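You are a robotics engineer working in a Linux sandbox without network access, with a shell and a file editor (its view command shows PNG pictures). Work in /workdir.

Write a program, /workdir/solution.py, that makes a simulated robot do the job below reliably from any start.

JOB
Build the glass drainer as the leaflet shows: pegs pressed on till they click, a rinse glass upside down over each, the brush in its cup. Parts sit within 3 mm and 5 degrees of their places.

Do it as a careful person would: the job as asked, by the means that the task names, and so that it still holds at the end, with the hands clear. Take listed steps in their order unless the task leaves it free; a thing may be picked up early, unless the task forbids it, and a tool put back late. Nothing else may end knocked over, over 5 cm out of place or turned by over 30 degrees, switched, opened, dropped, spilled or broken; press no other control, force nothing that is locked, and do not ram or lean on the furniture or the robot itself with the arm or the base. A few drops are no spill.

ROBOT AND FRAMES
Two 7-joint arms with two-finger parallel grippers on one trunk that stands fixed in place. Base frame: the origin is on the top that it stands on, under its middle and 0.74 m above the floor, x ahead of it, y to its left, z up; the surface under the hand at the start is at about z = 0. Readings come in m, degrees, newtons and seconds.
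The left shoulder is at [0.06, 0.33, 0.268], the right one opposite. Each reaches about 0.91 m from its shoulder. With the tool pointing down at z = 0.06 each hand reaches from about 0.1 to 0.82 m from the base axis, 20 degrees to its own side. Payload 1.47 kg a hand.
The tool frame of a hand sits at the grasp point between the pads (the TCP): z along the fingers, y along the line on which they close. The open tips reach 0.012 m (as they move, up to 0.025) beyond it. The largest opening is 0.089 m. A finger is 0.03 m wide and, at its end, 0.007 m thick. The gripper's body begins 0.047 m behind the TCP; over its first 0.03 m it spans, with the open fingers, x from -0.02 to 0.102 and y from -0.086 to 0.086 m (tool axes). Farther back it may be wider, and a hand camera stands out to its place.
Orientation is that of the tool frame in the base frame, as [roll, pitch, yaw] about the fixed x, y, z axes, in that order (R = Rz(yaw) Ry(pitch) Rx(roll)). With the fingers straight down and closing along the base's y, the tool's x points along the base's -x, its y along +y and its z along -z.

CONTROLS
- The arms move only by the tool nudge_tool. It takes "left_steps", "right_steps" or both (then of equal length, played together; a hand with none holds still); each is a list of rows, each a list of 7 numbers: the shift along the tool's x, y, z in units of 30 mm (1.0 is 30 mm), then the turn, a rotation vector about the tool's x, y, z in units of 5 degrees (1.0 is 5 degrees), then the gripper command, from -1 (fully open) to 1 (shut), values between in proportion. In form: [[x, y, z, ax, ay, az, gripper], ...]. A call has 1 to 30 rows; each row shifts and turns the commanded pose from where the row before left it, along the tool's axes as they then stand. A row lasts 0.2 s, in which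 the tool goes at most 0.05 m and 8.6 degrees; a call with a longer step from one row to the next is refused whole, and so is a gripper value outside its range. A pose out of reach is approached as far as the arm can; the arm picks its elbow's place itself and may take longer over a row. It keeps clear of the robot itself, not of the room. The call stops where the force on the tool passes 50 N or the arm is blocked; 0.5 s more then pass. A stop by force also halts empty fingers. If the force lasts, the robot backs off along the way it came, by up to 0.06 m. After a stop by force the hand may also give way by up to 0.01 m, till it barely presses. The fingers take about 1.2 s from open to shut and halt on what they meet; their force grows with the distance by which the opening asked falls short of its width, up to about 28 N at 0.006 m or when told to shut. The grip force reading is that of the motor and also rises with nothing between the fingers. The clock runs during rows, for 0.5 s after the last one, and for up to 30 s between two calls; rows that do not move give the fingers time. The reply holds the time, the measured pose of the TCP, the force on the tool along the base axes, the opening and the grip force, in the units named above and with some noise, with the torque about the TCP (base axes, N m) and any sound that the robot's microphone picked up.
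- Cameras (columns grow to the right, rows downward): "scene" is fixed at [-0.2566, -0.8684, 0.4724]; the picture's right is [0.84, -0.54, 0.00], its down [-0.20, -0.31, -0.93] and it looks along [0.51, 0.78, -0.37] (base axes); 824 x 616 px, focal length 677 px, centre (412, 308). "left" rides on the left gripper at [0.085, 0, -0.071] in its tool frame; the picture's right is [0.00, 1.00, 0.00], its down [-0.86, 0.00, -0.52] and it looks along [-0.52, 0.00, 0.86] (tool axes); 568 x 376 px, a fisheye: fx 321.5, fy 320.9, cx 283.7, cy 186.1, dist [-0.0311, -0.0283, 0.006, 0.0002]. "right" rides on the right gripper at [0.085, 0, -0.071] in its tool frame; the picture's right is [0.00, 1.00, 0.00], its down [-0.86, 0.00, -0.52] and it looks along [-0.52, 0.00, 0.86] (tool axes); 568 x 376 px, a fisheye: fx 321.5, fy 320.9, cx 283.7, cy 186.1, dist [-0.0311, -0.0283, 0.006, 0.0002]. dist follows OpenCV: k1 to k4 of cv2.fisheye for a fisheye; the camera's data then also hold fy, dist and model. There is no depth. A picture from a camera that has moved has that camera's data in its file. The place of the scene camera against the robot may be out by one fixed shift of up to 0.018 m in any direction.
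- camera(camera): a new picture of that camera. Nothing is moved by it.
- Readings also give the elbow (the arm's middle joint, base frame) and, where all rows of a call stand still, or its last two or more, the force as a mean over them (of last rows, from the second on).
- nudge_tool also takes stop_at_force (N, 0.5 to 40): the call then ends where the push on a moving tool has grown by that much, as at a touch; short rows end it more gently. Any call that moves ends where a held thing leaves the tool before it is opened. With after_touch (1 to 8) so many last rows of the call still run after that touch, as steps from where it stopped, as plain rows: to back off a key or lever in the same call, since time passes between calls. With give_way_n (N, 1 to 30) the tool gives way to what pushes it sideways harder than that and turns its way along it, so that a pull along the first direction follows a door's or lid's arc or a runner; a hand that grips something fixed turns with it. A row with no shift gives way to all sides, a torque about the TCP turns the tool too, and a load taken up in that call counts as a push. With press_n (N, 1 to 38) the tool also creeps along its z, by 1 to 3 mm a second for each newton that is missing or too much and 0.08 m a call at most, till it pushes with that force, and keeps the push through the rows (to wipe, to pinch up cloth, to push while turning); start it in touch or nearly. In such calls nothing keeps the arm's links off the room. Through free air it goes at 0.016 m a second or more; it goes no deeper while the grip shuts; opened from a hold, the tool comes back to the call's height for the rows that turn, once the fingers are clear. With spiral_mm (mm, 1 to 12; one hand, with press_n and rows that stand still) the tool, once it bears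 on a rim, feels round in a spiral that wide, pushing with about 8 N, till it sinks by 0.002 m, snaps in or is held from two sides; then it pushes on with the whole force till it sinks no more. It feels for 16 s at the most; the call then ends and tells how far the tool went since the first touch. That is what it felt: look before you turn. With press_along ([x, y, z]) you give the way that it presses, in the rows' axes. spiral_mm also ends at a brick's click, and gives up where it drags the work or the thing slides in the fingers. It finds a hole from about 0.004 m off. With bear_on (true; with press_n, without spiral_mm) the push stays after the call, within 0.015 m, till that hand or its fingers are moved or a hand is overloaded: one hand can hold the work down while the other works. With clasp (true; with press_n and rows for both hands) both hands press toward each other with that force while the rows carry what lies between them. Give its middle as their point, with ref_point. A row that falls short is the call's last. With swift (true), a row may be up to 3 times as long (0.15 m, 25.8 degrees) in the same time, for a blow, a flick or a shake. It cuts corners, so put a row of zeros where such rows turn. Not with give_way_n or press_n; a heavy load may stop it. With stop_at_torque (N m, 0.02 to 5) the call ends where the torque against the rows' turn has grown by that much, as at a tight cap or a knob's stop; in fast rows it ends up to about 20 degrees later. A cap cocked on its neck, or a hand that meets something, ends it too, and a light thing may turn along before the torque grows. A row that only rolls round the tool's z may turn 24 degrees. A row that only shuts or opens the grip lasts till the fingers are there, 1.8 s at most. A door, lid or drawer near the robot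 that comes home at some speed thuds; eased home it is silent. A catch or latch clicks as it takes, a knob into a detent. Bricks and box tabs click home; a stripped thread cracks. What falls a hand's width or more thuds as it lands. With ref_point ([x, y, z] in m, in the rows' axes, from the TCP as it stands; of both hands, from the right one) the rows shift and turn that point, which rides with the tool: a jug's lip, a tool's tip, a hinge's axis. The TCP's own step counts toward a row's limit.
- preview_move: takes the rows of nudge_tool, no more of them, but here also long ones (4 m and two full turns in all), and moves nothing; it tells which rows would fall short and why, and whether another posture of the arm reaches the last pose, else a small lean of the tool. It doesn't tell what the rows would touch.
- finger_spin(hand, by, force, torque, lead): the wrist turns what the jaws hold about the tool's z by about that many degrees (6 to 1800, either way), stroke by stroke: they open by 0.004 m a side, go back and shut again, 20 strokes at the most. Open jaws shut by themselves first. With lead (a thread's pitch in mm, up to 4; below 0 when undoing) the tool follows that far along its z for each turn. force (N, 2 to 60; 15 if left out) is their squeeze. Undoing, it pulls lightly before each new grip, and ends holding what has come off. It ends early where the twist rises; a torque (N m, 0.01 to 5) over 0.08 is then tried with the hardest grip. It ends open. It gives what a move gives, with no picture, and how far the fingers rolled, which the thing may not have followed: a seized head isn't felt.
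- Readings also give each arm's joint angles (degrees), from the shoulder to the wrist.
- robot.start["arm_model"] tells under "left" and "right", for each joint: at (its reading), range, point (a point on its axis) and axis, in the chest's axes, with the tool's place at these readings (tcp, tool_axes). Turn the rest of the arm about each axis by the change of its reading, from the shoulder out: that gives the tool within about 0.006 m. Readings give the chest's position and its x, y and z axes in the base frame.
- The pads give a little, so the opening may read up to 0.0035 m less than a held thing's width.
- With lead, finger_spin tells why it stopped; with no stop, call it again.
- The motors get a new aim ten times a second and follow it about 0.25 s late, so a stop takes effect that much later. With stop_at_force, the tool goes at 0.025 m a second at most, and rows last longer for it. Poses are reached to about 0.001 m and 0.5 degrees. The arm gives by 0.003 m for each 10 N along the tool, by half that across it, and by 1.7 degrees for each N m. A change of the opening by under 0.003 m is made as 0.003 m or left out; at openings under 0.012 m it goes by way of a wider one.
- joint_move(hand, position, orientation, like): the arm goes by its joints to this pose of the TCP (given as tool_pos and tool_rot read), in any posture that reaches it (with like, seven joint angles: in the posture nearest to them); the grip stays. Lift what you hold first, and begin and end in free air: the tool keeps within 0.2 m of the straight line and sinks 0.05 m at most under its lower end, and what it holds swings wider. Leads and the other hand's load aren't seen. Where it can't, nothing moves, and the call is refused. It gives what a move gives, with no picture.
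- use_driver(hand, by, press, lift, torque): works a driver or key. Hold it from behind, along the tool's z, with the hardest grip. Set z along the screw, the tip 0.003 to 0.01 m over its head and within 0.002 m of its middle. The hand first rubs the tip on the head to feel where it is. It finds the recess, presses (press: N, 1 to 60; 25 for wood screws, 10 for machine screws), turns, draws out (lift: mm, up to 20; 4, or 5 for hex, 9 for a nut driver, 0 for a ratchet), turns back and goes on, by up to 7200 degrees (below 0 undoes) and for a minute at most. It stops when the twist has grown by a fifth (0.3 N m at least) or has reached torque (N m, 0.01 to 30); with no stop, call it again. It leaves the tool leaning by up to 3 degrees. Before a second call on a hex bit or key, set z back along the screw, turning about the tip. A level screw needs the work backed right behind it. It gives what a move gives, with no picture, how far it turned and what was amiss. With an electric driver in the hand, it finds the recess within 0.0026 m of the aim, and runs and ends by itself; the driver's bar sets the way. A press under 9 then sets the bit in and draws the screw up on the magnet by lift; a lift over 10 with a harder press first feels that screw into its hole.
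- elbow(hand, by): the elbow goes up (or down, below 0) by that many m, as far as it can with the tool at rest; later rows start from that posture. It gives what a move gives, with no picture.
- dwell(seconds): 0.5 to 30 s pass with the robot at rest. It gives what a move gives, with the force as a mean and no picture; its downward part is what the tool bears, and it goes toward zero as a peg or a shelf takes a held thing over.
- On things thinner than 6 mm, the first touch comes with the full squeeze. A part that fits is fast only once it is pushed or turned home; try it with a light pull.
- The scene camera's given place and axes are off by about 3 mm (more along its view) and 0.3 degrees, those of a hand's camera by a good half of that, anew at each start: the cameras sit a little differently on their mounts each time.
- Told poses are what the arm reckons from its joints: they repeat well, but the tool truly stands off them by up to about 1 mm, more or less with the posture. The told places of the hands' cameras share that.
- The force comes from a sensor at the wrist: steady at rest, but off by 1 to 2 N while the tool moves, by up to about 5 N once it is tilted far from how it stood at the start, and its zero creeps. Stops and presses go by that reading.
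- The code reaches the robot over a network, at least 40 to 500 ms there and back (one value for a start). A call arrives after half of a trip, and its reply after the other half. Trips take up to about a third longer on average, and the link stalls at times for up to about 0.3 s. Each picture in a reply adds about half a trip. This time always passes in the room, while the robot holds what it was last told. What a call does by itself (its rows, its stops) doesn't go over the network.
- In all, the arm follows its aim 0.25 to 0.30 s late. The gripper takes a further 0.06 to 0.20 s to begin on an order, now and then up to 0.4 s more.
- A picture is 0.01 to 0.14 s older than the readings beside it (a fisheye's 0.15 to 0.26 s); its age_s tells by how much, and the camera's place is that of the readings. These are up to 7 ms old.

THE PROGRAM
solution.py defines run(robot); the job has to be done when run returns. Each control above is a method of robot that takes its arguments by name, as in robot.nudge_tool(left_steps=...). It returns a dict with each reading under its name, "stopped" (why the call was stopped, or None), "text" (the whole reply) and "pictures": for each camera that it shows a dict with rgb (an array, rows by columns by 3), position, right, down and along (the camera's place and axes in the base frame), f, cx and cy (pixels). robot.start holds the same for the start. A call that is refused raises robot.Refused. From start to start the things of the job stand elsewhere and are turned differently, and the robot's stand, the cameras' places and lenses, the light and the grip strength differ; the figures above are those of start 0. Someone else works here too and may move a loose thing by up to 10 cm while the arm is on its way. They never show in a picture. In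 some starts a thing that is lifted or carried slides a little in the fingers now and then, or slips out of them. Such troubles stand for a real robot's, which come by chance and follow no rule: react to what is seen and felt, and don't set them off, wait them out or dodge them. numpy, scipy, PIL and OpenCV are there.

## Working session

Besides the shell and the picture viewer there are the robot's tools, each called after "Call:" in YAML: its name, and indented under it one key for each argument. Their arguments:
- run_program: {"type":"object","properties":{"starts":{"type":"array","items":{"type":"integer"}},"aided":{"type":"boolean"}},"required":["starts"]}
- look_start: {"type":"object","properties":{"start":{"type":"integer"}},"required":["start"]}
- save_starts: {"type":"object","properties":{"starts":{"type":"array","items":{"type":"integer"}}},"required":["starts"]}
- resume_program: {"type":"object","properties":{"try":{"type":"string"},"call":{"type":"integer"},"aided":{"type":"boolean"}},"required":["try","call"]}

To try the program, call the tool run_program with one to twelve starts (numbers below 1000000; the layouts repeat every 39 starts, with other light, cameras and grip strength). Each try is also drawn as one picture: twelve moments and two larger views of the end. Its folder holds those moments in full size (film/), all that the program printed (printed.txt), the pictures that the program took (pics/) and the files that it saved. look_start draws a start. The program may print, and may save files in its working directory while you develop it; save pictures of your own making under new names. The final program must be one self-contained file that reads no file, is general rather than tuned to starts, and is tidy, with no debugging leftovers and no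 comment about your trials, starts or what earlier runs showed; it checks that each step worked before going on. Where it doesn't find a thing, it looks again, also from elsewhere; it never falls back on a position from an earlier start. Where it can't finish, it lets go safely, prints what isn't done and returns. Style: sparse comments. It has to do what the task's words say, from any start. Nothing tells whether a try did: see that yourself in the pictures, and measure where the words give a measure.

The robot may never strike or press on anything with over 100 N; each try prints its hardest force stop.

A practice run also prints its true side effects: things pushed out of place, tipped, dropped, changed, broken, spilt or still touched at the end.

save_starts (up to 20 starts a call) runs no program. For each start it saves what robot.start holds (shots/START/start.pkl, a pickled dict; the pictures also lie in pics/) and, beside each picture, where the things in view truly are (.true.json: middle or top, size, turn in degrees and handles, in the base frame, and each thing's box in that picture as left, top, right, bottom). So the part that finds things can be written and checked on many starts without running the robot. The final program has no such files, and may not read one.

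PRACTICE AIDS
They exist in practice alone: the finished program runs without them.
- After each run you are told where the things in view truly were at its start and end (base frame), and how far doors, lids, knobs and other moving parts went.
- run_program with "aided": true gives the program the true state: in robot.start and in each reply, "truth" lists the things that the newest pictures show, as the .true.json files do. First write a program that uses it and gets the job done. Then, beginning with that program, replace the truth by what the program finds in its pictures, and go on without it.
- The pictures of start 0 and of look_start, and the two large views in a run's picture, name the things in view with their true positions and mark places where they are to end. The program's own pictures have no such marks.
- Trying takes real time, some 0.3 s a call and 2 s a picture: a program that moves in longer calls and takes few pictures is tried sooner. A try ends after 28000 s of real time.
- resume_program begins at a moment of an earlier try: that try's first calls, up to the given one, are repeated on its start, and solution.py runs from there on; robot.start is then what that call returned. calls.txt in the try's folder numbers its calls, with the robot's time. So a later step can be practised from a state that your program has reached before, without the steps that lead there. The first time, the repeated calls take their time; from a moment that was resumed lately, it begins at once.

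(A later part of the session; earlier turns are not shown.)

```bash
cd /workdir && cat src/40_space.py src/50_plan.py src/55_ways.py
```

```text
# ---------------------------------------------------------------- the robot's shape and free space

# Capsules of the right arm (link, end, end, radius); the left arm is its mirror image.
CAPSULES = [
    (0, (0, 0, -0.08), (0, -0.012, 0), 0.051), (0, (0, 0.03, 0), (0, 0.03, 0), 0.05),
    (1, (0, 0, 0.075), (0, -0.11, 0.075), 0.051), (1, (0, -0.11, 0.035), (0, -0.11, 0), 0.049),
    (1, (0, -0.15, 0), (0, -0.19, 0), 0.048),
    (2, (0.017, 0.004, -0.067), (0.0525, 0.012, 0), 0.048), (2, (0.0525, -0.03, 0), (0.0525, -0.03, 0), 0.047),
    (3, (0, 0, 0.075), (0.0775, -0.07, 0.075), 0.047), (3, (0.0775, -0.07, 0.037), (0.0775, -0.07, 0), 0.046),
    (3, (0.0775, -0.105, 0), (0.0775, -0.175, 0), 0.044),
    (4, (0, 0, -0.135), (0, 0.06, -0.06), 0.04), (4, (0, 0.06, -0.03), (0, 0.06, 0), 0.039),
    (5, (0, 0, -0.02), (0, 0, 0.02), 0.041), (5, (0.04, 0, 0), (0.08, -0.004, 0), 0.042),
    (5, (0.076, 0.04, 0), (0.076, 0.075, 0), 0.041),
]
PALM = np.array([(0, y, -0.07, 0.03) for y in (-0.03, 0, 0.03)]
                + [(0, y, z, r) for y in (-0.02, 0.02) for z, r in ((-0.1, 0.038), (-0.13, 0.041))]
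                + [(0, y, -0.16, 0.015) for y in (-0.042, 0.042)]
                + [(-0.045, 0, z, 0.023) for z in (-0.094, -0.111)]
                + [(0.092, 0, -0.083, 0.023), (0.066, 0, -0.104, 0.013), (0.046, 0, -0.117, 0.013)])


def arm_balls(hand):
    links, balls = [], []
    for link, a, b, radius in CAPSULES:
        mirror = np.ones(3)
        mirror[1 + link % 2] = -1 if hand == "left" else 1
        for p in np.linspace(a, b, 1 + int(np.ceil(norm(np.subtract(a, b)) / 0.042))):
            links.append(link)
            balls.append([*(p * mirror), radius])
    return np.array(links), np.array(balls)


ARM_BALLS = {hand: arm_balls(hand) for hand in HANDS}


def hand_balls(opening):
    y, tip = opening / 2, tip_reach(opening)
    finger = [(x, y + 0.0035, tip - back, 0.0045) for x in (-0.011, 0, 0.011) for back in (0.0045, 0.016)]
    finger += [(x, y + 0.006, tip - 0.03, 0.007) for x in (-0.009, 0.009)]
    finger += [(0, y + 0.016, tip - 0.052, 0.016), (0, y + 0.03, tip - 0.064, 0.013),
               (0, y / 2 + 0.04, tip / 2 - 0.079, 0.013)]
    return np.concatenate([PALM, finger, np.array(finger) * (1, -1, 1, 1)])


def move_balls(T, balls):
    """Balls (m, 4) placed by the poses T (n, 4, 4): (n, m, 4)."""
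    centres = balls[:, :3] @ T[:, :3, :3].swapaxes(1, 2) + T[:, None, :3, 3]
    return np.concatenate([centres, np.broadcast_to(balls[:, 3:], centres.shape[:2] + (1,))], 2)


def link_balls(hand, links):
    index, balls = ARM_BALLS[hand]
    frames = links[:, index]
    centres = np.einsum("nmij,mj->nmi", frames[..., :3, :3], balls[:, :3]) + frames[..., :3, 3]
    return np.concatenate([centres, np.broadcast_to(balls[:, 3:], centres.shape[:2] + (1,))], 2)


def body_balls(hand, q, tool_balls):
    links = link_poses(hand, q)
    return np.concatenate([link_balls(hand, links), move_balls(links[:, 6], tool_balls)], 1)


def ball_gaps(a, b):
    """Gaps between each ball of a (..., m, 4) and each of b (..., k, 4)."""
    pa, pb = a[..., :3], b[..., :3]
    squares = (pa ** 2).sum(-1)[..., None] + (pb ** 2).sum(-1)[..., None, :] - 2 * pa @ pb.swapaxes(-1, -2)
    return np.sqrt(np.maximum(squares, 0)) - a[..., 3:] - b[..., None, :, 3]


class Solids:
    def __init__(self, things):
        items = [(inv(thing.T @ T), half, radius) for thing in things for T, half, radius in SOLIDS[thing.kind]]
        self.rows = np.concatenate([T[:3] for T, _, _ in items]).astype(np.float32)
        self.half = np.array([half for _, half, _ in items], np.float32)
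        self.radius = np.array([radius for _, _, radius in items], np.float32)

    def distance(self, points):
        local = points.astype(np.float32) @ self.rows[:, :3].T + self.rows[:, 3]
        out = abs(local.reshape(points.shape[:-1] + self.half.shape)) - self.half
        wide = np.hypot(np.maximum(out[..., 0], 0), np.maximum(out[..., 1], 0)) - self.radius
        return np.hypot(np.maximum(wide, 0), np.maximum(out[..., 2], 0)).min(-1)


FIXTURES = [Thing("trunk", np.eye(4))] + [Thing("pedestal", pose(SHOULDER[h] * (1, 1, 0))) for h in HANDS]
FIXED = Solids(FIXTURES)
FIXTURE_BALLS = np.array([(*SHOULDER[h][:2], z, 0.055) for h in HANDS for z in (0.01, 0.05, 0.1, 0.15)]
                         + [(x, SHOULDER[h][1], 0.035, 0.036) for h in HANDS for x in (-0.03, 0)]
                         + [(0, 0, z, 0.055) for z in (0.02, 0.06)]
                         + [(x, 0, 0.105, 0.04) for x in np.linspace(-0.1, 0.07, 5)]
                         + [(0.026 - 0.255 * z, 0, z, 0.028) for z in np.arange(0.14, 0.7, 0.03)])


class Space:
    """How much room one arm has, with a given opening and load, among the things and the other arm."""

    def __init__(self, world, hand, opening, load=None, skip=(), neighbour=None):
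        self.world, self.hand = world, hand
        self.fingers = hand_balls(opening)
        self.load = np.zeros((0, 4)) if load is None else load
        self.solids = Solids(FIXTURES + [t for t in world.things if t not in skip])
        if neighbour is None:
            neighbour = np.array([(*(SHOULDER[other(hand)] + z * Z), 0.06) for z in np.arange(-0.08, 0.25, 0.04)])
        self.neighbour = neighbour

    def gaps(self, balls):
        near = np.minimum(self.solids.distance(balls[..., :3]), self.world.beyond(balls[..., :3])) - balls[..., 3]
        return np.minimum(near, ball_gaps(balls, self.neighbour).min(-1))

    def hand_room(self, T):
        """Room round the hand alone; the fingertips may come down to the bench."""
        balls = move_balls(T, self.fingers)
        over = balls[..., 2] - balls[..., 3]
        over += np.where((balls[..., 3] < 0.005) & (over > -0.001), 0.05, 0.002)
        return np.minimum(self.gaps(balls), over).min(1)

    def crowding(self, T):
        """From 0 to 1: how likely the robot is to refuse a hand this near its own body."""
        balls = move_balls(T, self.fingers)
        near = np.minimum(FIXED.distance(balls[..., :3]) - balls[..., 3], ball_gaps(balls, self.neighbour).min(-1))
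        return np.clip((0.042 - near.min(1)) / 0.022, 0, 1)

    def arm_room(self, links):
        """Room round the links, and between the hand and its own arm."""
        index = ARM_BALLS[self.hand][0]
        arm = link_balls(self.hand, links)
        outer = arm[:, index >= 1]
        room = np.minimum(self.gaps(outer[:, 2:]).min(1), (outer[..., 2] - outer[..., 3]).min(1))
        tool = move_balls(links[:, 6], np.concatenate([self.fingers[self.fingers[:, 3] > 0.006], self.load]))
        room = np.minimum(room, ball_gaps(arm[:, index <= 3], tool).min((1, 2)))
        room = np.minimum(room, ball_gaps(arm[:, index == 4], tool).min((1, 2)) + 0.012)
        room = np.minimum(room, ball_gaps(arm[:, index <= 1], arm[:, index >= 4]).min((1, 2)))
        room = np.minimum(room, ball_gaps(arm[:, index == 0], arm[:, index == 3]).min((1, 2)))
        return np.minimum(room, ball_gaps(arm[:, index <= 1], self.neighbour).min((1, 2)))

    def room(self, q):
        """Room round everything that moves in free air; a load also has to stay over the bench."""
        links = link_poses(self.hand, q)
        balls = move_balls(links[:, 6], np.concatenate([self.fingers, self.load]))
        room = np.minimum(self.gaps(balls), balls[..., 2] - balls[..., 3]).min(1)
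        if len(self.load):
            room = np.minimum(room, self.world.inside(balls[:, -1, :3]))
        # Over the first joint's axis joint_move may come out in another posture.
        return np.min([room, self.arm_room(links), 0.5 * (wrist_out(q) - 0.06)], 0)


# ---------------------------------------------------------------- planning

HAND_ROOM, ARM_ROOM, TRAVEL_ROOM, TRAVEL_HEIGHT = 0.005, 0.016, 0.026, 0.135
JOINT_PACE = np.array([1.0, 1.0, 0.8, 0.8, 0.5, 0.5, 0.25])


def strain(q):
    """Cost of postures: low for an elbow that is up, with all joints well inside their ranges."""
    edge = np.minimum(q - Q_MIN, Q_MAX - q)
    cost = (np.maximum(0, 1 - edge / rad(25)) ** 2).sum(-1) * 1.5
    cost += 0.5 * q[..., 2] ** 2 + 0.15 * q[..., 4] ** 2 + 0.6 * np.maximum(0, -q[..., 1] - 0.5) ** 2
    cost += 1.5 * np.maximum(0, abs(q[..., 0]) - 1.7) ** 2 + 8 * np.maximum(0, 1 - wrist_out(q) / 0.2) ** 2
    return cost + 1.5 * np.maximum(0, 1 - abs(q[..., 5]) / rad(30)) ** 2 + 1.0 * (q[..., 5] < 0)


def effort(a, b):
    return norm((a - b) * JOINT_PACE, axis=-1)


def untried(world, hand, q):
    """Whether the postures and their tool poses differ from all that the arm has failed to reach."""
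    fresh, failed = np.ones(len(q), bool), [posture for h, posture in world.refused if h == hand]
    T = tool_pose(hand, q) if failed else None
    for posture in failed:
        fresh &= (effort(q, posture) > 0.2) & (abs((T - tool_pose(hand, posture)) * (1, 1, 1, 12)).max((1, 2)) > 0.1)
    return fresh


class Reach:
    """A tool pose, the hover pose from which a straight move gets there, and the postures at both."""

    def __init__(self, index, T, hover, q, q_hover, cost):
        self.index, self.T, self.hover, self.q, self.q_hover, self.cost = index, T, hover, q, q_hover, cost


def reaches(space, T, back, costs=0.0, near=None, count=1, least=HAND_ROOM):
    """The best few ways to reach any of the tool poses T, each coming from T shifted by back."""
    back, costs = np.broadcast_to(back, (len(T), 3)), np.broadcast_to(costs, len(T))
    stages = (0.25, 0.5, 0.75, 1.0) if back.any() else ()
    index = np.nonzero(norm(T[:, :3, 3] - 0.247 * T[:, :3, 2] - SHOULDER[space.hand], axis=1) < 0.735)[0]
    if not len(index):
        return []
    room = np.min([space.hand_room(pose(back[index] * s) @ T[index]) for s in (0, *stages)], 0)
    index, room = index[room > least], room[room > least]
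    n, q = postures(space.hand, T[index])
    tight = 2.5 * np.maximum(0, 1 - room / 0.03) ** 2 + 2 * (room < HAND_ROOM) + 3.5 * space.crowding(T[index])
    cost = (costs[index] + tight)[n] + strain(q)
    if near is not None:
        cost += 0.25 * effort(q, near)
    order = np.argsort(cost)
    order = order[cost[order] < 10]
    order = order[untried(space.world, space.hand, q[order])]
    found, used = [], np.zeros(len(T), bool)
    while len(order) and len(found) < count:
        batch, order = order[:120], order[120:]
        room = space.arm_room(link_poses(space.hand, q[batch]))
        batch, room = batch[room > ARM_ROOM], room[room > ARM_ROOM]
        at, good, which = q[batch], np.ones(len(batch), bool), index[n[batch]]
        if not len(batch):
            continue
        for s in stages:
            after, reached = follow(space.hand, at, pose(back[which] * s) @ T[which])
            room = np.minimum(room, space.arm_room(link_poses(space.hand, after)))
            good &= reached & within_limits(after, 6) & (abs(after - at).max(1) < rad(16))
            at = after
        good &= (room > ARM_ROOM) & (space.room(at) > 0.012)
        total = cost[batch] + 1.5 * np.maximum(0, 1 - room / 0.05) ** 2
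        for i in np.argsort(total):
            k = which[i]
            if good[i] and not used[k]:
                used[k] = True
                found.append(Reach(k, T[k], pose(back[k]) @ T[k], q[batch[i]], at[i], total[i]))
        order = order[~used[index[n[order]]]]
    return sorted(found, key=lambda r: r.cost)[:count]


def line(a, b):
    return np.linspace(a, b, 2 + int(effort(a, b) / 0.035))


def route(space, start, goal, rng):
    """Postures to pass on the way from start to goal, above the parts on the bench where it can; or None."""
    def height(q):
        balls = move_balls(tool_pose(space.hand, q), np.concatenate([space.fingers, space.load]))
        return (balls[..., 2] - balls[..., 3]).min(1)

    def free(a, b, floor=0.0):
        q = line(a, b)
        need = np.minimum(ends[0] - 0.002 + 0.08 * effort(q, start), ends[1] - 0.002 + 0.08 * effort(q, goal))
        need = np.minimum(need, TRAVEL_ROOM)
        parts = (np.s_[len(q) // 8::6], np.s_[:])
        return height(q).min() > floor and all((space.room(q[s]) > need[s]).all() for s in parts)

    def raised(q):
        missing = TRAVEL_HEIGHT - height(q[None])[0]
        for lift in (missing + 0.03, missing, missing / 2) if missing > 0.01 else ():
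            up, reached = follow(space.hand, q[None], pose(lift * Z)[None] @ tool_pose(space.hand, q))
            if reached[0] and within_limits(up[0], 6) and free(q, up[0]):
                return up[0]
        return q

    def shortened(path, floor):
        out, i = [] if a is start else [a], 0
        while i < len(path) - 1:
            i = next((j for j in range(len(path) - 1, i + 1, -1) if free(path[i], path[j], floor)), i + 1)
            out.append(path[i])
        return out if b is goal else out + [goal]

    ends = space.room(np.array([start, goal]))
    if gap(*tool_pose(space.hand, np.array([start, goal])))[0] < 0.1 and free(start, goal):
        return [goal]
    a, b = raised(start), raised(goal)
    floor = min(TRAVEL_HEIGHT, *height(np.array([a, b]))) - 0.015
    if free(a, b, floor):
        return shortened([a, b], floor)
    low, high = Q_MIN + rad(10), Q_MAX - rad(10)
    spread = np.linspace(0.1, 0.6, 400)[:, None] / np.sqrt(JOINT_PACE)
    vias = np.clip(a + (b - a) * rng.uniform(0.2, 0.8, (400, 1)) + rng.normal(size=(400, 7)) * spread, low, high)
    vias = vias[space.room(vias) > TRAVEL_ROOM + 0.01]
    length = effort(vias, a) + effort(vias, b) + 2 * tool_pose(space.hand, vias)[:, 2, 3]
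    for via in vias[np.argsort(length)[:60]]:
        if free(a, via, floor) and free(via, b, floor):
            return shortened([a, via, b], floor)
    trees = [([a], [None]), ([b], [None])]
    for i in range(4000):
        aim = np.clip((a + b) / 2 + rng.normal(size=7) * (0.5 + i % 600 / 600) / np.sqrt(JOINT_PACE), low, high)
        for side, longest in ((i % 2, 0.5), (1 - i % 2, 9.0)):
            nodes, parents = trees[side]
            k = int(np.argmin(effort(np.array(nodes), aim)))
            aim = nodes[k] + (aim - nodes[k]) * min(1, longest / (effort(aim, nodes[k]) + 1e-9))
            if not free(nodes[k], aim, floor / 2):
                break
            nodes.append(aim)
            parents.append(k)
        else:
            halves = []
            for nodes, parents in trees:
                k, half = len(nodes) - 1, []
                while k is not None:
                    half.append(nodes[k])
                    k = parents[k]
                halves.append(half)
            return shortened(halves[0][::-1] + halves[1][1:], floor / 2)
    return None


def legs(a, b):
    """A joint-space line cut into pieces short enough for joint_move to keep the posture."""
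    longest = rad([40, 35, 45, 35, 45, 40, 90] if min(a[5], b[5]) > rad(10) else [16, 16, 20, 16, 24, 20, 40])
    count = max(1, int(np.ceil((abs(b - a) / longest).max())))
    return np.linspace(a, b, count + 1)[1:]

# ---------------------------------------------------------------- ways to get a part to its seat

HOVER = 0.075
UPRIGHT = {"pan": 0, "peg": 0, "glass": 180, "brush": 0}
ROLLS = np.array([0, 15, -15, 30, -30, 45, -45])


def symmetries(kind):
    return turn(2, np.arange(0, 360, 180 if kind == "pan" else 15))


def load_balls(kind, G):
    """Balls of a part in the tool's frame, where G is the tool's pose in the part's."""
    return move_balls(inv(G)[None], BALLS[kind])[0]


def release_opening(width):
    return min(width + 0.014, FULL_OPENING)


class Way:
    """Who takes a part and how, and what follows: a seat, a hand-over and a seat, or a stop on the bench."""

    def __init__(self, thing, hand, grip, pick, cost, seat=None, second=None, stop=None):
        self.thing, self.hand, self.grip, self.pick, self.cost = thing, hand, grip, pick, cost
        self.seat, self.second, self.stop = seat, second, stop


class Planner:
    def __init__(self, world):
        self.world = world

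    def under(self, kind, T):
        """What a part at this pose covers so closely that the fingers need not keep off it."""
        if kind == "pan":
            return self.world.all("base") if T[2, 3] > 0.01 else []
        return [peg for peg in self.world.all("peg") if kind == "glass" and norm((peg.T - T)[:2, 3]) < 0.012]

    def picks(self, thing, hand, grip, skip=(), near=None, count=1):
        turns, costs = symmetries(thing.kind), 0.0
        if thing.rest % 180:
            turns, costs = turn(2, heading(-thing.T[2]) + ROLLS), abs(ROLLS) / 15
        T = thing.T @ turns @ grip.T
        back = HOVER * unit(Z - T[:, :3, 2] * (thing.kind != "pan"))
        space = Space(self.world, hand, grip.opening, skip=(thing, *self.under(thing.kind, thing.T), *skip))
        return reaches(space, T, back, costs, near, count, least=0.0015)

    def placings(self, thing, hand, G, width, seat, skip=(), near=None, count=1):
        T = self.world.base.T @ SEATS[thing.kind][seat] @ symmetries(thing.kind) @ G
        under = self.under(thing.kind, self.world.base.T @ SEATS[thing.kind][seat])
        space = Space(self.world, hand, release_opening(width), skip=(thing, *under, *skip))
        return reaches(space, T, (0.085 if thing.kind == "glass" else 0.06) * Z, near=near, count=count)

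    def meetings(self, thing, giver, G, width, grip, skip=(), count=1):
        """Pairs of reaches at which the other hand can take a part from the giver with this grip."""
        taker, n, rng = other(giver), 1200, np.random.default_rng(0)
        place = rng.uniform((0.2, -0.2, 0.14), (0.48, 0.2, 0.3), (n, 3))
        yaw = heading(SHOULDER[giver] - SHOULDER[taker]) + rng.uniform(-60, 60, n)
        taking = pose(place) @ turn(2, yaw) @ turn(1, rng.uniform(45, 135, n)) @ turn(2, rng.uniform(0, 360, n))
        opening = release_opening(width)
        rolls = [turn(2, heading(G[:3, 1]) - heading(grip.T[:3, 1]) + a) @ grip.T for a in (90, -90)]
        rolls = [S for S in rolls if min(
            ball_gaps(move_balls(G[None], hand_balls(a)), move_balls(S[None], hand_balls(b))).min()
            for a, b in ((width, grip.opening), (width, grip.width), (opening, grip.width))) > 0.004]
        if not rolls:
            return []
        giving = taking @ inv(np.array(rolls)[np.arange(n) % len(rolls)]) @ G
        cost = 4 * place[:, 2] + 1.0 * (1 - abs(giving[:, 2, 1])) * (1 - giving[:, 2, 2] ** 2)
        for hand, T in ((giver, giving), (taker, taking)):
            index, q = postures(hand, T, 8.0, 15)
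            least = np.full(n, np.inf)
            np.minimum.at(least, index, strain(q) + 9 * ~untried(self.world, hand, q))
            cost += least
        skip, found = (thing, *skip), []
        for i in np.argsort(cost)[:120]:
            if not np.isfinite(cost[i]) or len(found) >= count:
                break
            space = Space(self.world, giver, opening, skip=skip)
            for give in reaches(space, giving[i:i + 1], -0.06 * giving[i, :3, 2]):
                arm = link_balls(giver, link_poses(giver, np.array([give.q, give.q_hover]))).reshape(-1, 4)
                space = Space(self.world, taker, grip.opening, skip=skip, neighbour=arm)
                loaded = Space(self.world, giver, width, load_balls(thing.kind, G), skip)
                for take in reaches(space, taking[i:i + 1], -0.07 * taking[i, :3, 2]):
                    if min(space.room(take.q[None])[0], loaded.room(give.q[None])[0]) > TRAVEL_ROOM:
                        found.append((give, take))
        return found

    def stops(self, thing, hand, G, width, rest, skip=(), near=None, count=4):
        """Ways to set a held part down on a free spot in this rest: (reach, pose of the part)."""
        kind, skip = thing.kind, (thing, *skip)
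        spots, room = self.world.spots(skip)
        span = np.array([norm(spots - SHOULDER[h][:2], axis=1) for h in (hand, other(hand))])
        weight = {"glass": 1.0, "pan": 0.5}.get(kind, 0.15)
        cost = 40 * np.maximum(0, 0.12 - room) + 10 * np.maximum(0, abs(span[0] - 0.45) - 0.13)
        cost += 10 * weight * np.maximum(0, abs(span[1] - 0.45) - 0.13)
        cost += 20 * np.maximum(0, 0.2 - spots[:, 0])
        cost[room < (0.13 if kind == "pan" else 0.07)] = np.inf
        space = Space(self.world, hand, release_opening(width), skip=skip)
        found = []
        for _ in range(10):
            k = int(np.argmin(cost))
            if not np.isfinite(cost[k]) or len(found) >= count:
                break
            final = resting(kind, rest, spots[k])
            if rest in (0, 180):
                final = final @ turn(2, -heading(G[:3, 1]) + 90)
            poses, costs = [], []
            slant = (0, 10, 18) if kind == "peg" and rest == 0 and lean(G @ DOWN) > 40 else (0,)
            for s, yaw in itertools.product(slant, range(0, 360, 15)):
                pivot = pose([*spots[k], 0])
                T = pivot @ turn(2, yaw) @ inv(pivot) @ final
                T = T @ spin(rad(s) * unit(np.cross(-G[:3, 2], Z))) if s else T
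                poses.append(pose(-lowest(kind, T) * Z) @ T)
                costs.append(s / 12)
            for reach in reaches(space, np.array(poses) @ G, 0.06 * Z, np.array(costs), near):
                reach.cost += cost[k]
                P = poses[reach.index]
                found.append((reach, resting(kind, rest, spots[k], heading(P[:3, 1]) - 90)))
            cost[norm(spots - spots[k], axis=1) < 0.09] = np.inf
        return sorted(found, key=lambda f: f[0].cost)

    def takings(self, thing, skip):
        found = []
        for hand in HANDS:
            mine = []
            for grip in sorted(GRIPS[thing.kind, thing.rest], key=lambda g: g.cost):
                if len(mine) >= 4 and thing.rest in (0, 180):
                    break
                mine += [Way(thing, hand, grip, r, r.cost + grip.cost) for r in self.picks(thing, hand, grip, skip)]
            found += mine
        return sorted(found, key=lambda way: way.cost)

    def finish(self, thing, takings, seat, skip):
        """The best way to the seat that needs no stop."""
        kind, found = thing.kind, []
        if thing.rest == UPRIGHT[kind]:
            for way in takings:
                if not found or way.cost + way.grip.cost < min(w.cost for w in found):
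                    for put in self.placings(thing, way.hand, way.grip.T, way.grip.width, seat, skip):
                        cost = way.cost + put.cost + way.grip.cost
                        found.append(Way(thing, way.hand, way.grip, way.pick, cost, seat))
        elif kind in ("glass", "brush"):
            for hand in HANDS:
                mine = [way for way in takings if way.hand == hand]
                puts = [(put.cost + 2 * grip.cost, grip) for grip in GRIPS[kind, UPRIGHT[kind]] if mine
                        for put in self.placings(thing, other(hand), grip.T, grip.width, seat, skip)]
                pairs = [(way.cost + cost, way, grip) for way in mine for cost, grip in puts]
                for cost, way, grip in sorted(pairs, key=lambda p: p[0])[:3]:
                    if self.meetings(thing, hand, way.grip.T, way.grip.width, grip, skip):
                        found.append(Way(thing, hand, way.grip, way.pick, cost, seat, grip))
                        break
        return min(found, key=lambda way: way.cost, default=None)

    def way(self, thing, seat, stops, skip=()):
        """The best way to the seat with this many stops on the bench, or None."""
        takings = self.takings(thing, skip)
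        if not stops:
            return self.finish(thing, takings, seat, skip)
        stand = thing.kind == "peg" and thing.rest != 0 and stops == 1
        found = []
        for way in takings[:8 if stand else 3]:
            if found and way.cost > min(w.cost for w in found) - 1:
                break
            rest = 0 if stand else thing.rest
            for put, T in self.stops(thing, way.hand, way.grip.T, way.grip.width, rest, skip, count=2 if stand else 4):
                after = self.way(Thing(thing.kind, T), seat, stops - 1, (thing, *skip))
                if after:
                    cost = way.cost + put.cost + after.cost
                    found.append(Way(thing, way.hand, way.grip, way.pick, cost, stop=(put, T)))
                    break
        return min(found, key=lambda way: way.cost, default=None)

    def any_way(self, things, seat, skip=(), least=0):
        for stops in range(least, 3):
            ways = [way for way in (self.way(thing, seat, stops, skip) for thing in things) if way]
            if ways:
                return min(ways, key=lambda way: way.cost)
        return None

    def choose(self, kind, seat):
        """The best way to fill a seat; where other parts hem in all that could, a way to move one of those aside."""
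        loose = [thing for thing in self.world.things if thing.seat is None and thing.kind in SEATS]
        wanted = [thing for thing in loose if thing.kind == kind]
        wanted = [thing for thing in wanted if thing.propped] or wanted
        way = self.any_way(wanted, seat)
        pairs = [(norm(a.middle - b.middle), a, b) for a in wanted for b in loose if a is not b]
        for distance, thing, neighbour in sorted(pairs, key=lambda pair: pair[0]):
            if not way and distance < 0.2 and self.any_way([thing], seat, (neighbour,)):
                way = self.any_way([neighbour], 0, least=1)
        return way
```

```bash
cd /workdir && cat src/60_view.py src/65_body.py
```

```text
# ---------------------------------------------------------------- pictures

MOUNT = pose([0.08507, 0, -0.0705]) @ turn(2, 90) @ turn(0, -31.15)
RING = np.stack([np.cos(np.arange(16) * np.pi / 8), np.sin(np.arange(16) * np.pi / 8)], 1)


def sample(image, uv, outside=0.0):
    """The image's values at any array of pixel positions."""
    flat = np.clip(uv.reshape(-1, 2), -9, 9000).astype(np.float32)
    rows = np.resize(flat, (len(flat) // 1000 + 1, 1000, 2))
    out = cv2.remap(image, rows, None, cv2.INTER_LINEAR, borderValue=outside)
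    return out.reshape(-1, *image.shape[2:])[:len(flat)].reshape(uv.shape[:-1] + image.shape[2:])


def disc(size):
    return cv2.getStructuringElement(cv2.MORPH_ELLIPSE, (size, size))


def soft(x):
    return np.clip(x + 0.5, 0, 1)


class Camera:
    """A hand camera: its lens, how it sits off its told place, and the chroma in which it shows the bench."""

    def __init__(self, picture):
        self.focal, self.centre = np.array([picture["f"], picture["fy"]]), np.array([picture["cx"], picture["cy"]])
        self.bend = [*picture["dist"][::-1], 1]
        self.error, self.tones = np.eye(4), []
        rows, columns = np.shape(picture["rgb"])[:2]
        flat = (np.dstack(np.meshgrid(np.arange(columns), np.arange(rows))) - self.centre) / self.focal
        angles = np.linspace(0, 1.35, 200)
        angle = np.interp(norm(flat, axis=2), angles * np.polyval(self.bend, angles ** 2), angles)
        self.rays = np.dstack([unit(flat) * np.sin(angle)[..., None], np.cos(angle)]).astype(np.float32)

    def project(self, p):
        r = np.hypot(p[..., 0], p[..., 1]) + 1e-12
        angle = np.minimum(np.arctan2(r, p[..., 2]), 1.35)
        return p[..., :2] * (angle * np.polyval(self.bend, angle ** 2) / r)[..., None] * self.focal + self.centre

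    def tone(self, chroma):
        brown = chroma[(chroma > (0.26, 0.35)).all(1) & (chroma < (0.7, 0.9)).all(1)]
        if len(brown) > 0.04 * len(chroma):
            self.tones.append(np.median(brown, 0))
        return np.median(self.tones or [(0.34, 0.51)], 0).astype(np.float32)


class View:
    """A hand camera's picture as maps of the kit's colours, with the robot's own body masked out."""

    def __init__(self, camera, picture, opening, balls):
        axes = Rotation.from_matrix(np.array([picture[k] for k in ("right", "down", "along")]).T)
        self.camera, self.told = camera, pose(picture["position"], axes.as_matrix())
        self.rgb = cv2.GaussianBlur(np.asarray(picture["rgb"], np.float32), (0, 0), 0.7)
        log = np.log(cv2.GaussianBlur(self.rgb, (0, 0), 1.0) + 3)
        self.light, self.free = log[..., 1], np.ones(log.shape[:2], np.float32)
        self.free[:2] = self.free[-12:] = self.free[:, :2] = self.free[:, -2:] = 0
        self.mask(balls)
        self.mask(move_balls(self.told[None] @ inv(MOUNT), hand_balls(opening)[len(PALM):] + (0, 0, 0, 0.002))[0])
        chroma = log[..., :2] - log[..., 1:]
        red, yellow = np.moveaxis(chroma - camera.tone(chroma[self.free > 0][::7]), 2, 0)
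        # Shade and glare on the bench move its chroma along a line; green is the way off that line.
        green = 0.35 * yellow - red
        solid, vivid = soft((green - 0.075) / 0.08), soft((green + 0.25 * yellow - 0.16) / 0.05)
        teal = soft((-yellow - 0.22) / 0.15) * soft((green - 0.35) / 0.15)
        tan = soft((green - 0.035) / 0.04) * soft((yellow + 0.08) / 0.1) * soft((0.15 - green) / 0.06)
        pale = solid * soft((0.23 - green) / 0.06)
        self.colours = {"solid": solid, "pale": pale, "cream": pale * soft((yellow + 0.3) / 0.08),
                        "green": vivid * (1 - teal), "teal": teal, "tan": tan}

    @property
    def T(self):
        return self.told @ self.camera.error

    @property
    def eye(self):
        return self.T[:3, 3]

    def project(self, points):
        T = self.T
        return self.camera.project((points - T[:3, 3]) @ T[:3, :3])

    def mask(self, balls):
        for centre, radius in zip(apply(inv(self.T), balls[:, :3]), balls[:, 3]):
            if norm(centre) > 1.05 * radius and unit(centre)[2] > 0.1:
                across = swing(Z, centre)[:3, :2].T * np.tan(np.arcsin(radius / norm(centre)))
                outline = self.camera.project(unit(centre) + RING @ across)
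                cv2.fillPoly(self.free, [np.round(outline).astype(np.int32)], 0.0)

    def shows(self, points):
        """Whether the points are in the picture and clear of the robot."""
        return sample(self.free, self.project(points)) > 0.99

    def edges(self, uv, normals, piece, bare, reach):
        """How far along each normal a piece ends (pixels) and how plainly (0 to 1); bare: nothing is behind it."""
        t, n = np.arange(-reach - 6, reach + 7), np.arange(len(uv))
        at = uv[:, None] + t[:, None] * normals[:, None]
        maps = self.colours[piece.colour], self.colours["solid"], self.free, self.rgb
        own, solid, free, rgb = (sample(image, at) for image in maps)
        t, free = t[3:-3], free[:, :-6] * free[:, 6:] * (abs(t[3:-3]) <= reach)
        if piece.hole:
            rgb = np.maximum.accumulate(norm(np.log((rgb + 3) / (rgb[:, :1] + 3)), axis=2), 1)[..., None]
            own = own[:, :1] * soft((0.16 - rgb[..., 0]) / 0.12)
        else:
            own = np.where((bare & (solid.min(1) < 0.3))[:, None], solid, own)
        step, sharp = np.clip(own[:, :-6] - own[:, 6:], 0, 1) * free, 0.3 + own[:, 2:-4] - own[:, 4:-2]
        if piece.colour == "tan":
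            change = np.log(rgb[:, 1:-5] + 3) - np.log(rgb[:, 5:-1] + 3)
            sharp = norm(change - 0.7 * change.mean(2, keepdims=True), axis=2) / 0.1
            step = np.minimum(sharp, 1) * free
        best = np.argmax(step * sharp / (1 + (t / (1.5 * reach)) ** 2), 1)
        contrast = rgb[n, best] - rgb[n, best + 6]
        if piece.colour == "teal" and not piece.hole:
            contrast -= contrast.mean(1, keepdims=True)
        slope = np.maximum(0, ((rgb[:, 2:-4] - rgb[:, 4:-2]) * contrast[:, None]).sum(2))
        weight = slope ** 3 * (abs(t - t[best, None]) <= 3) + 1e-6 * (t == t[best, None])
        return weight @ t / weight.sum(1) + 0.25, step[n, best]


# ---------------------------------------------------------------- the bench and what stands on it

CELL = 0.01
CELLS = np.dstack(np.meshgrid(np.arange(-0.9, 1.3, CELL), np.arange(-1.3, 1.3, CELL), [0.0])).reshape(260, -1, 3)
CLUTTER_HEIGHT = 0.28


def cell_of(points):
    return (points[..., :2] - CELLS[0, 0, :2]) / CELL


def hull_of(points):
    mask = np.zeros(CELLS.shape[:2], np.uint8)
    cv2.fillConvexPoly(mask, cv2.convexHull(np.round(cell_of(points)).astype(np.int32)), 1)
    return mask


def depth_in(mask):
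    return cv2.distanceTransform(mask.astype(np.uint8), cv2.DIST_L2, 5) * np.float32(CELL)


class World:
    """The things found so far. The arms stay over the bench seen, and high over whatever else hides it."""

    def __init__(self, balls):
        self.things, self.refused = [], []
        self.wood, self.clear, self.looks = np.zeros((3, *CELLS.shape[:2]))
        self.known = np.zeros(CELLS.shape[:2], bool)
        self.span = np.min([norm(CELLS - SHOULDER[hand] * (1, 1, 0), axis=2) for hand in HANDS], 0)
        stood = balls[:, None, :2] + (balls[:, None, 3:] + 0.02) * RING
        self.stood = np.concatenate([stood.reshape(-1, 2), CELLS[self.span < 0.2, :2]])
        self.update()

    def all(self, kind):
        return [thing for thing in self.things if thing.kind == kind]

    @property
    def base(self):
        return self.all("base")[0]

    @property
    def assembly(self):
        return self.all("base") + [thing for thing in self.things if thing.seat is not None]

    def missing(self):
        return [kind for kind, count in KIT.items() if len(self.all(kind)) < count]

    def open_seats(self):
        filled = [(thing.kind, thing.seat) for thing in self.things]
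        return [(kind, seat) for kind in SEATS for seat in range(KIT[kind])[::-1] if (kind, seat) not in filled]

    def absorb(self, view):
        span = norm(CELLS - view.eye, axis=2)
        shown = view.shows(CELLS) & (span < 2.6 * view.eye[2])
        wood = shown & (sample(view.colours["solid"], view.project(CELLS)) < 0.2)
        _, labels, stats, _ = cv2.connectedComponentsWithStats(wood.astype(np.uint8), connectivity=4)
        worth = np.clip((0.95 - span) / 0.3, 0.1, 1)
        wood = worth * (wood & (stats[labels, cv2.CC_STAT_AREA] > 120))
        self.wood += wood
        self.clear += wood
        self.looks += worth * shown

    def backs(self, eye, rays):
        """Whether the rays end on the bench."""
        ends = eye + rays * (eye[2] / np.maximum(-rays[..., 2:], 1e-3))
        return sample(self.bench_depth, cell_of(ends)) > 0.015

    def update(self):
        outline = np.concatenate([CELLS[self.wood > 0, :2], CELLS[self.span < 0.06, :2]])
        bench, open_side = hull_of(outline), []
        for leaflet in self.all("leaflet"):
            open_side = [CELLS[self.span < 0.2, :2] - 0.25 * leaflet.T[:2, 1]]
        room = hull_of(np.concatenate([outline, self.stood, *open_side]))
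        self.covered = Solids(FIXTURES + self.things).distance(CELLS + 0.003 * Z) < 0.025
        self.known |= self.covered
        clutter = (self.wood == 0) & ~self.known & (self.span > 0.17)
        clutter = cv2.morphologyEx((clutter & (room > 0)).astype(np.uint8), cv2.MORPH_OPEN, disc(7))
        self.bench_depth, self.room_depth, self.clutter_gap = depth_in(bench), depth_in(room), depth_in(1 - clutter)

    def beyond(self, points):
        """Distance from the points to the walls and to things that are not of the kit."""
        cells = cell_of(points)
        over = np.hypot(sample(self.clutter_gap, cells), np.maximum(points[..., 2] - CLUTTER_HEIGHT, 0))
        return np.minimum(sample(self.room_depth, cells), over)

    def inside(self, points):
        return sample(self.bench_depth, cell_of(points)) - 0.02

    def spots(self, skip):
        """Places on the bench, and the free room round each."""
        points = CELLS[::2, ::2][self.bench_depth[::2, ::2] > 0.09] + 0.01 * Z
        room = Solids(FIXTURES + [t for t in self.things if t not in skip]).distance(points)
        return points[:, :2], np.minimum(room, self.beyond(points))

    def unexplored(self):
        """How much each cell needs another look."""
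        inside = self.bench_depth > 0
        edge = ~inside & (depth_in(~inside) < 0.15)
        need = inside * ~self.covered * np.maximum(0, 1 - self.clear) + edge * np.maximum(0, 1 - 2 * self.looks)
        return need * (self.span < 0.85)


# ---------------------------------------------------------------- moving the arms

FOLDED = rad([[0, -40, 0, 40, 0, 80, 0], [0, -15, 0, 60, 0, 75, 0], [0, -20, 0, 95, 0, 110, 0]])
COMPASS = unit(np.array([way for way in itertools.product((-1, 0, 1), (-1, 0, 1), (0, 1)) if any(way)]))


class Mishap(Exception):
    pass


class Hold:
    """A part in the fingers: the tool's pose in the part's frame, and the width held."""

    def __init__(self, thing, G, width):
        self.thing, self.G, self.width, self.bumped = thing, G, width, False


class Body:
    def __init__(self, robot):
        self.robot, self.reply = robot, robot.start
        self.asked = dict.fromkeys(HANDS, FULL_OPENING)
        self.holds, self.exits = dict.fromkeys(HANDS), dict.fromkeys(HANDS)
        self.aims = {hand: self.joints(hand) for hand in HANDS}
        self.snaps, self.loss = 0, None
        self.cameras = {hand: Camera(robot.start["pictures"][hand]) for hand in HANDS}
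        self.world = World(np.concatenate([self.balls(hand) for hand in HANDS]))
        self.rng = np.random.default_rng(0)

    def pose(self, hand):
        axes = Rotation.from_euler("xyz", self.reply[f"{hand}_tool_rot"], degrees=True)
        return pose(self.reply[f"{hand}_tool_pos"], axes.as_matrix())

    def joints(self, hand):
        return from_reading(hand, self.reply[f"{hand}_joint angles"])

    def opening(self, hand):
        return self.reply[f"{hand}_gripper_width"]

    def load(self, hand):
        hold = self.holds[hand]
        return load_balls(hold.thing.kind, hold.G) if hold else np.zeros((0, 4))

    def balls(self, hand, q=None):
        q = self.joints(hand)[None] if q is None else q
        return body_balls(hand, q, np.concatenate([hand_balls(self.opening(hand)), self.load(hand)])).reshape(-1, 4)

    def space(self, hand, alone=False):
        neighbour = None if alone else self.balls(other(hand))
        return Space(self.world, hand, self.opening(hand), self.load(hand), neighbour=neighbour)

    def command(self, control, **arguments):
        """Calls a control, counts the clicks heard and checks the holds; returns why it stopped short, if it did."""
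        try:
            self.reply = control(**arguments)
        except self.robot.Refused:
            return "refused"
        self.snaps += any("snap" in row or "click" in row for row in self.reply["text"].splitlines() if "heard" in row)
        for hand, hold in self.holds.items():
            if hold and self.opening(hand) < hold.width - 0.009:
                self.holds[hand], self.loss = None, self.pose(hand)[:3, 3]
                raise Mishap(f"the {hold.thing.kind} slipped from the {hand} hand")
        return self.reply["stopped"]

    def fail(self, hand, what):
        self.world.refused.append((hand, self.aims[hand]))
        self.rest()
        raise Mishap(f"the {hand} arm {what}")

    def nudge(self, hand, steps, **options):
        grip = float(np.clip(1 - 2 * self.asked[hand] / FULL_OPENING, -1, 1))
        rows = [[*map(float, S[:3, 3] / 0.03), *map(float, deg(rotvec(S)) / 5), grip] for S in steps]
        return self.command(self.robot.nudge_tool, **{f"{hand}_steps": rows}, **options)

    def fingers(self, hand, opening):
        if opening != self.asked[hand]:
            self.asked[hand] = opening
            self.nudge(hand, [np.eye(4)])

    def rest(self, seconds=0.5):
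        self.command(self.robot.dwell, seconds=seconds)

    def slide(self, hand, *goals, pace=0.025, **options):
        """Straight moves of the tool; returns why they stopped short, if they did."""
        poses = [self.pose(hand)]
        for goal in goals:
            distance, angle = gap(poses[-1], goal)
            count = int(np.clip(np.ceil(max(distance / pace, angle / 6)), 1, 30 // len(goals)))
            poses += [between(poses[-1], goal, (i + 1) / count) for i in range(count)]
        return self.nudge(hand, [inv(a) @ b for a, b in zip(poses, poses[1:])], **options)

    def move(self, hand, *goals, **options):
        if self.slide(hand, *goals, **options) or gap(self.pose(hand), goals[-1])[0] > 0.008:
            self.fail(hand, "stopped short")

    def withdraw(self, hand):
        """Takes the hand back out to where it came in from."""
        if self.exits[hand] is not None:
            self.move(hand, between(self.pose(hand), self.exits[hand], 0.15), self.exits[hand])
            self.exits[hand] = None

    def ease_out(self, hand):
        """Shifts a tool that has too little room to swing, without turning it."""
        space, q, T = self.space(hand), self.joints(hand), self.pose(hand)
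        least, best = space.room(q[None])[0], None
        if least > 0.018:
            return
        at, clear, score = np.tile(q, (len(COMPASS), 1)), np.ones(len(COMPASS), bool), least
        for distance in np.arange(0.015, 0.16, 0.015):
            goals = pose(distance * COMPASS) @ T
            at, reached = follow(hand, at, goals)
            room = space.room(at)
            clear &= reached & within_limits(at, 4) & (room > least - 0.002)
            scores = np.where(clear, np.minimum(room, 0.035) - 0.05 * distance, -1)
            if scores.max() > score:
                score, best = scores.max(), goals[scores.argmax()]
        if best is not None:
            self.slide(hand, best, stop_at_force=8)

    def swing_to(self, hand, q):
        """A short move by the joints, or else by the tool along the same way; returns whether it got there."""
        T = tool_pose(hand, q)
        angles = Rotation.from_matrix(T[:3, :3]).as_euler("xyz", degrees=True)
        stopped = self.command(self.robot.joint_move, hand=hand, position=T[:3, 3].tolist(),
                               orientation=angles.tolist(), like=to_reading(hand, q).tolist())
        if stopped == "refused":
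            stopped = self.slide(hand, *tool_pose(hand, np.linspace(self.joints(hand), q, 4)[1:]))
        return not stopped and norm(self.balls(hand) - self.balls(hand, q[None]), axis=1).max() < 0.05

    def walk(self, hand, path):
        for goal in path:
            for q in legs(self.joints(hand), goal):
                before = self.joints(hand)
                if not self.swing_to(hand, q):
                    self.swing_to(hand, before)
                    self.fail(hand, "did not get where it was sent")

    def route(self, hand, goal, alone=False):
        return route(self.space(hand, alone), self.joints(hand), goal, self.rng)

    def clear(self, hand, postures, room):
        return ball_gaps(self.balls(hand, np.array(postures)), self.balls(other(hand))).min() > room

    def travel(self, hand, goal, *then):
        """Goes to a posture through free air; the other arm gives way, also for the postures that follow."""
        self.aims[hand] = (goal, *then)[-1]
        self.ease_out(hand)
        path = self.route(hand, goal, alone=True)
        if path:
            swept = np.concatenate([line(a, b)[::3] for a, b in zip([self.joints(hand), *path], path)] + [[goal, *then]])
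            if not self.clear(hand, swept, 0.04):
                if not self.holds[other(hand)]:
                    self.park(other(hand), self.balls(hand, swept), self.balls(hand, np.array([goal, *then])))
                path = self.route(hand, goal) if self.clear(hand, [goal], 0.01) else None
        if not path:
            self.fail(hand, "finds no free way")
        self.walk(hand, path)

    def park(self, hand, swept, needed):
        """Folds an arm away from the balls that the other arm will sweep and needs."""
        self.ease_out(hand)
        now = self.joints(hand)
        q = np.array([(j, *shape[1:6], now[6]) for shape in FOLDED for j in rad(np.arange(-160, 161, 10))])
        room = self.space(hand).room(q)
        balls = self.balls(hand, q).reshape(len(q), -1, 4)[:, 3:-22]
        apart = np.array([(ball_gaps(b, swept).min(), ball_gaps(b, needed).min()) for b in balls])
        cost = 0.25 * effort(q, now) + 30 * np.maximum(0, 0.05 - room)
        cost += (4 * np.maximum(0, 0.2 - apart) + 100 * np.maximum(0, 0.055 - apart)) @ (0.5, 1)
        for i in np.argsort(cost):
            path = room[i] > TRAVEL_ROOM and untried(self.world, hand, q[i:i + 1])[0] and self.route(hand, q[i])
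            if path:
                self.aims[hand] = q[i]
                return self.walk(hand, path)

    def picture(self, hand):
        self.rest()
        return self.robot.camera(camera=hand)["pictures"][hand]

    def view(self, hand, picture, mask_load=True):
        links = link_poses(hand, self.joints(hand)[None])
        balls = [link_balls(hand, links)[0], self.balls(other(hand)), FIXTURE_BALLS]
        balls += [move_balls(links[:, 6], self.load(hand) + (0, 0, 0, 0.003))[0]] * mask_load
        return View(self.cameras[hand], picture, self.opening(hand), np.concatenate(balls))
```

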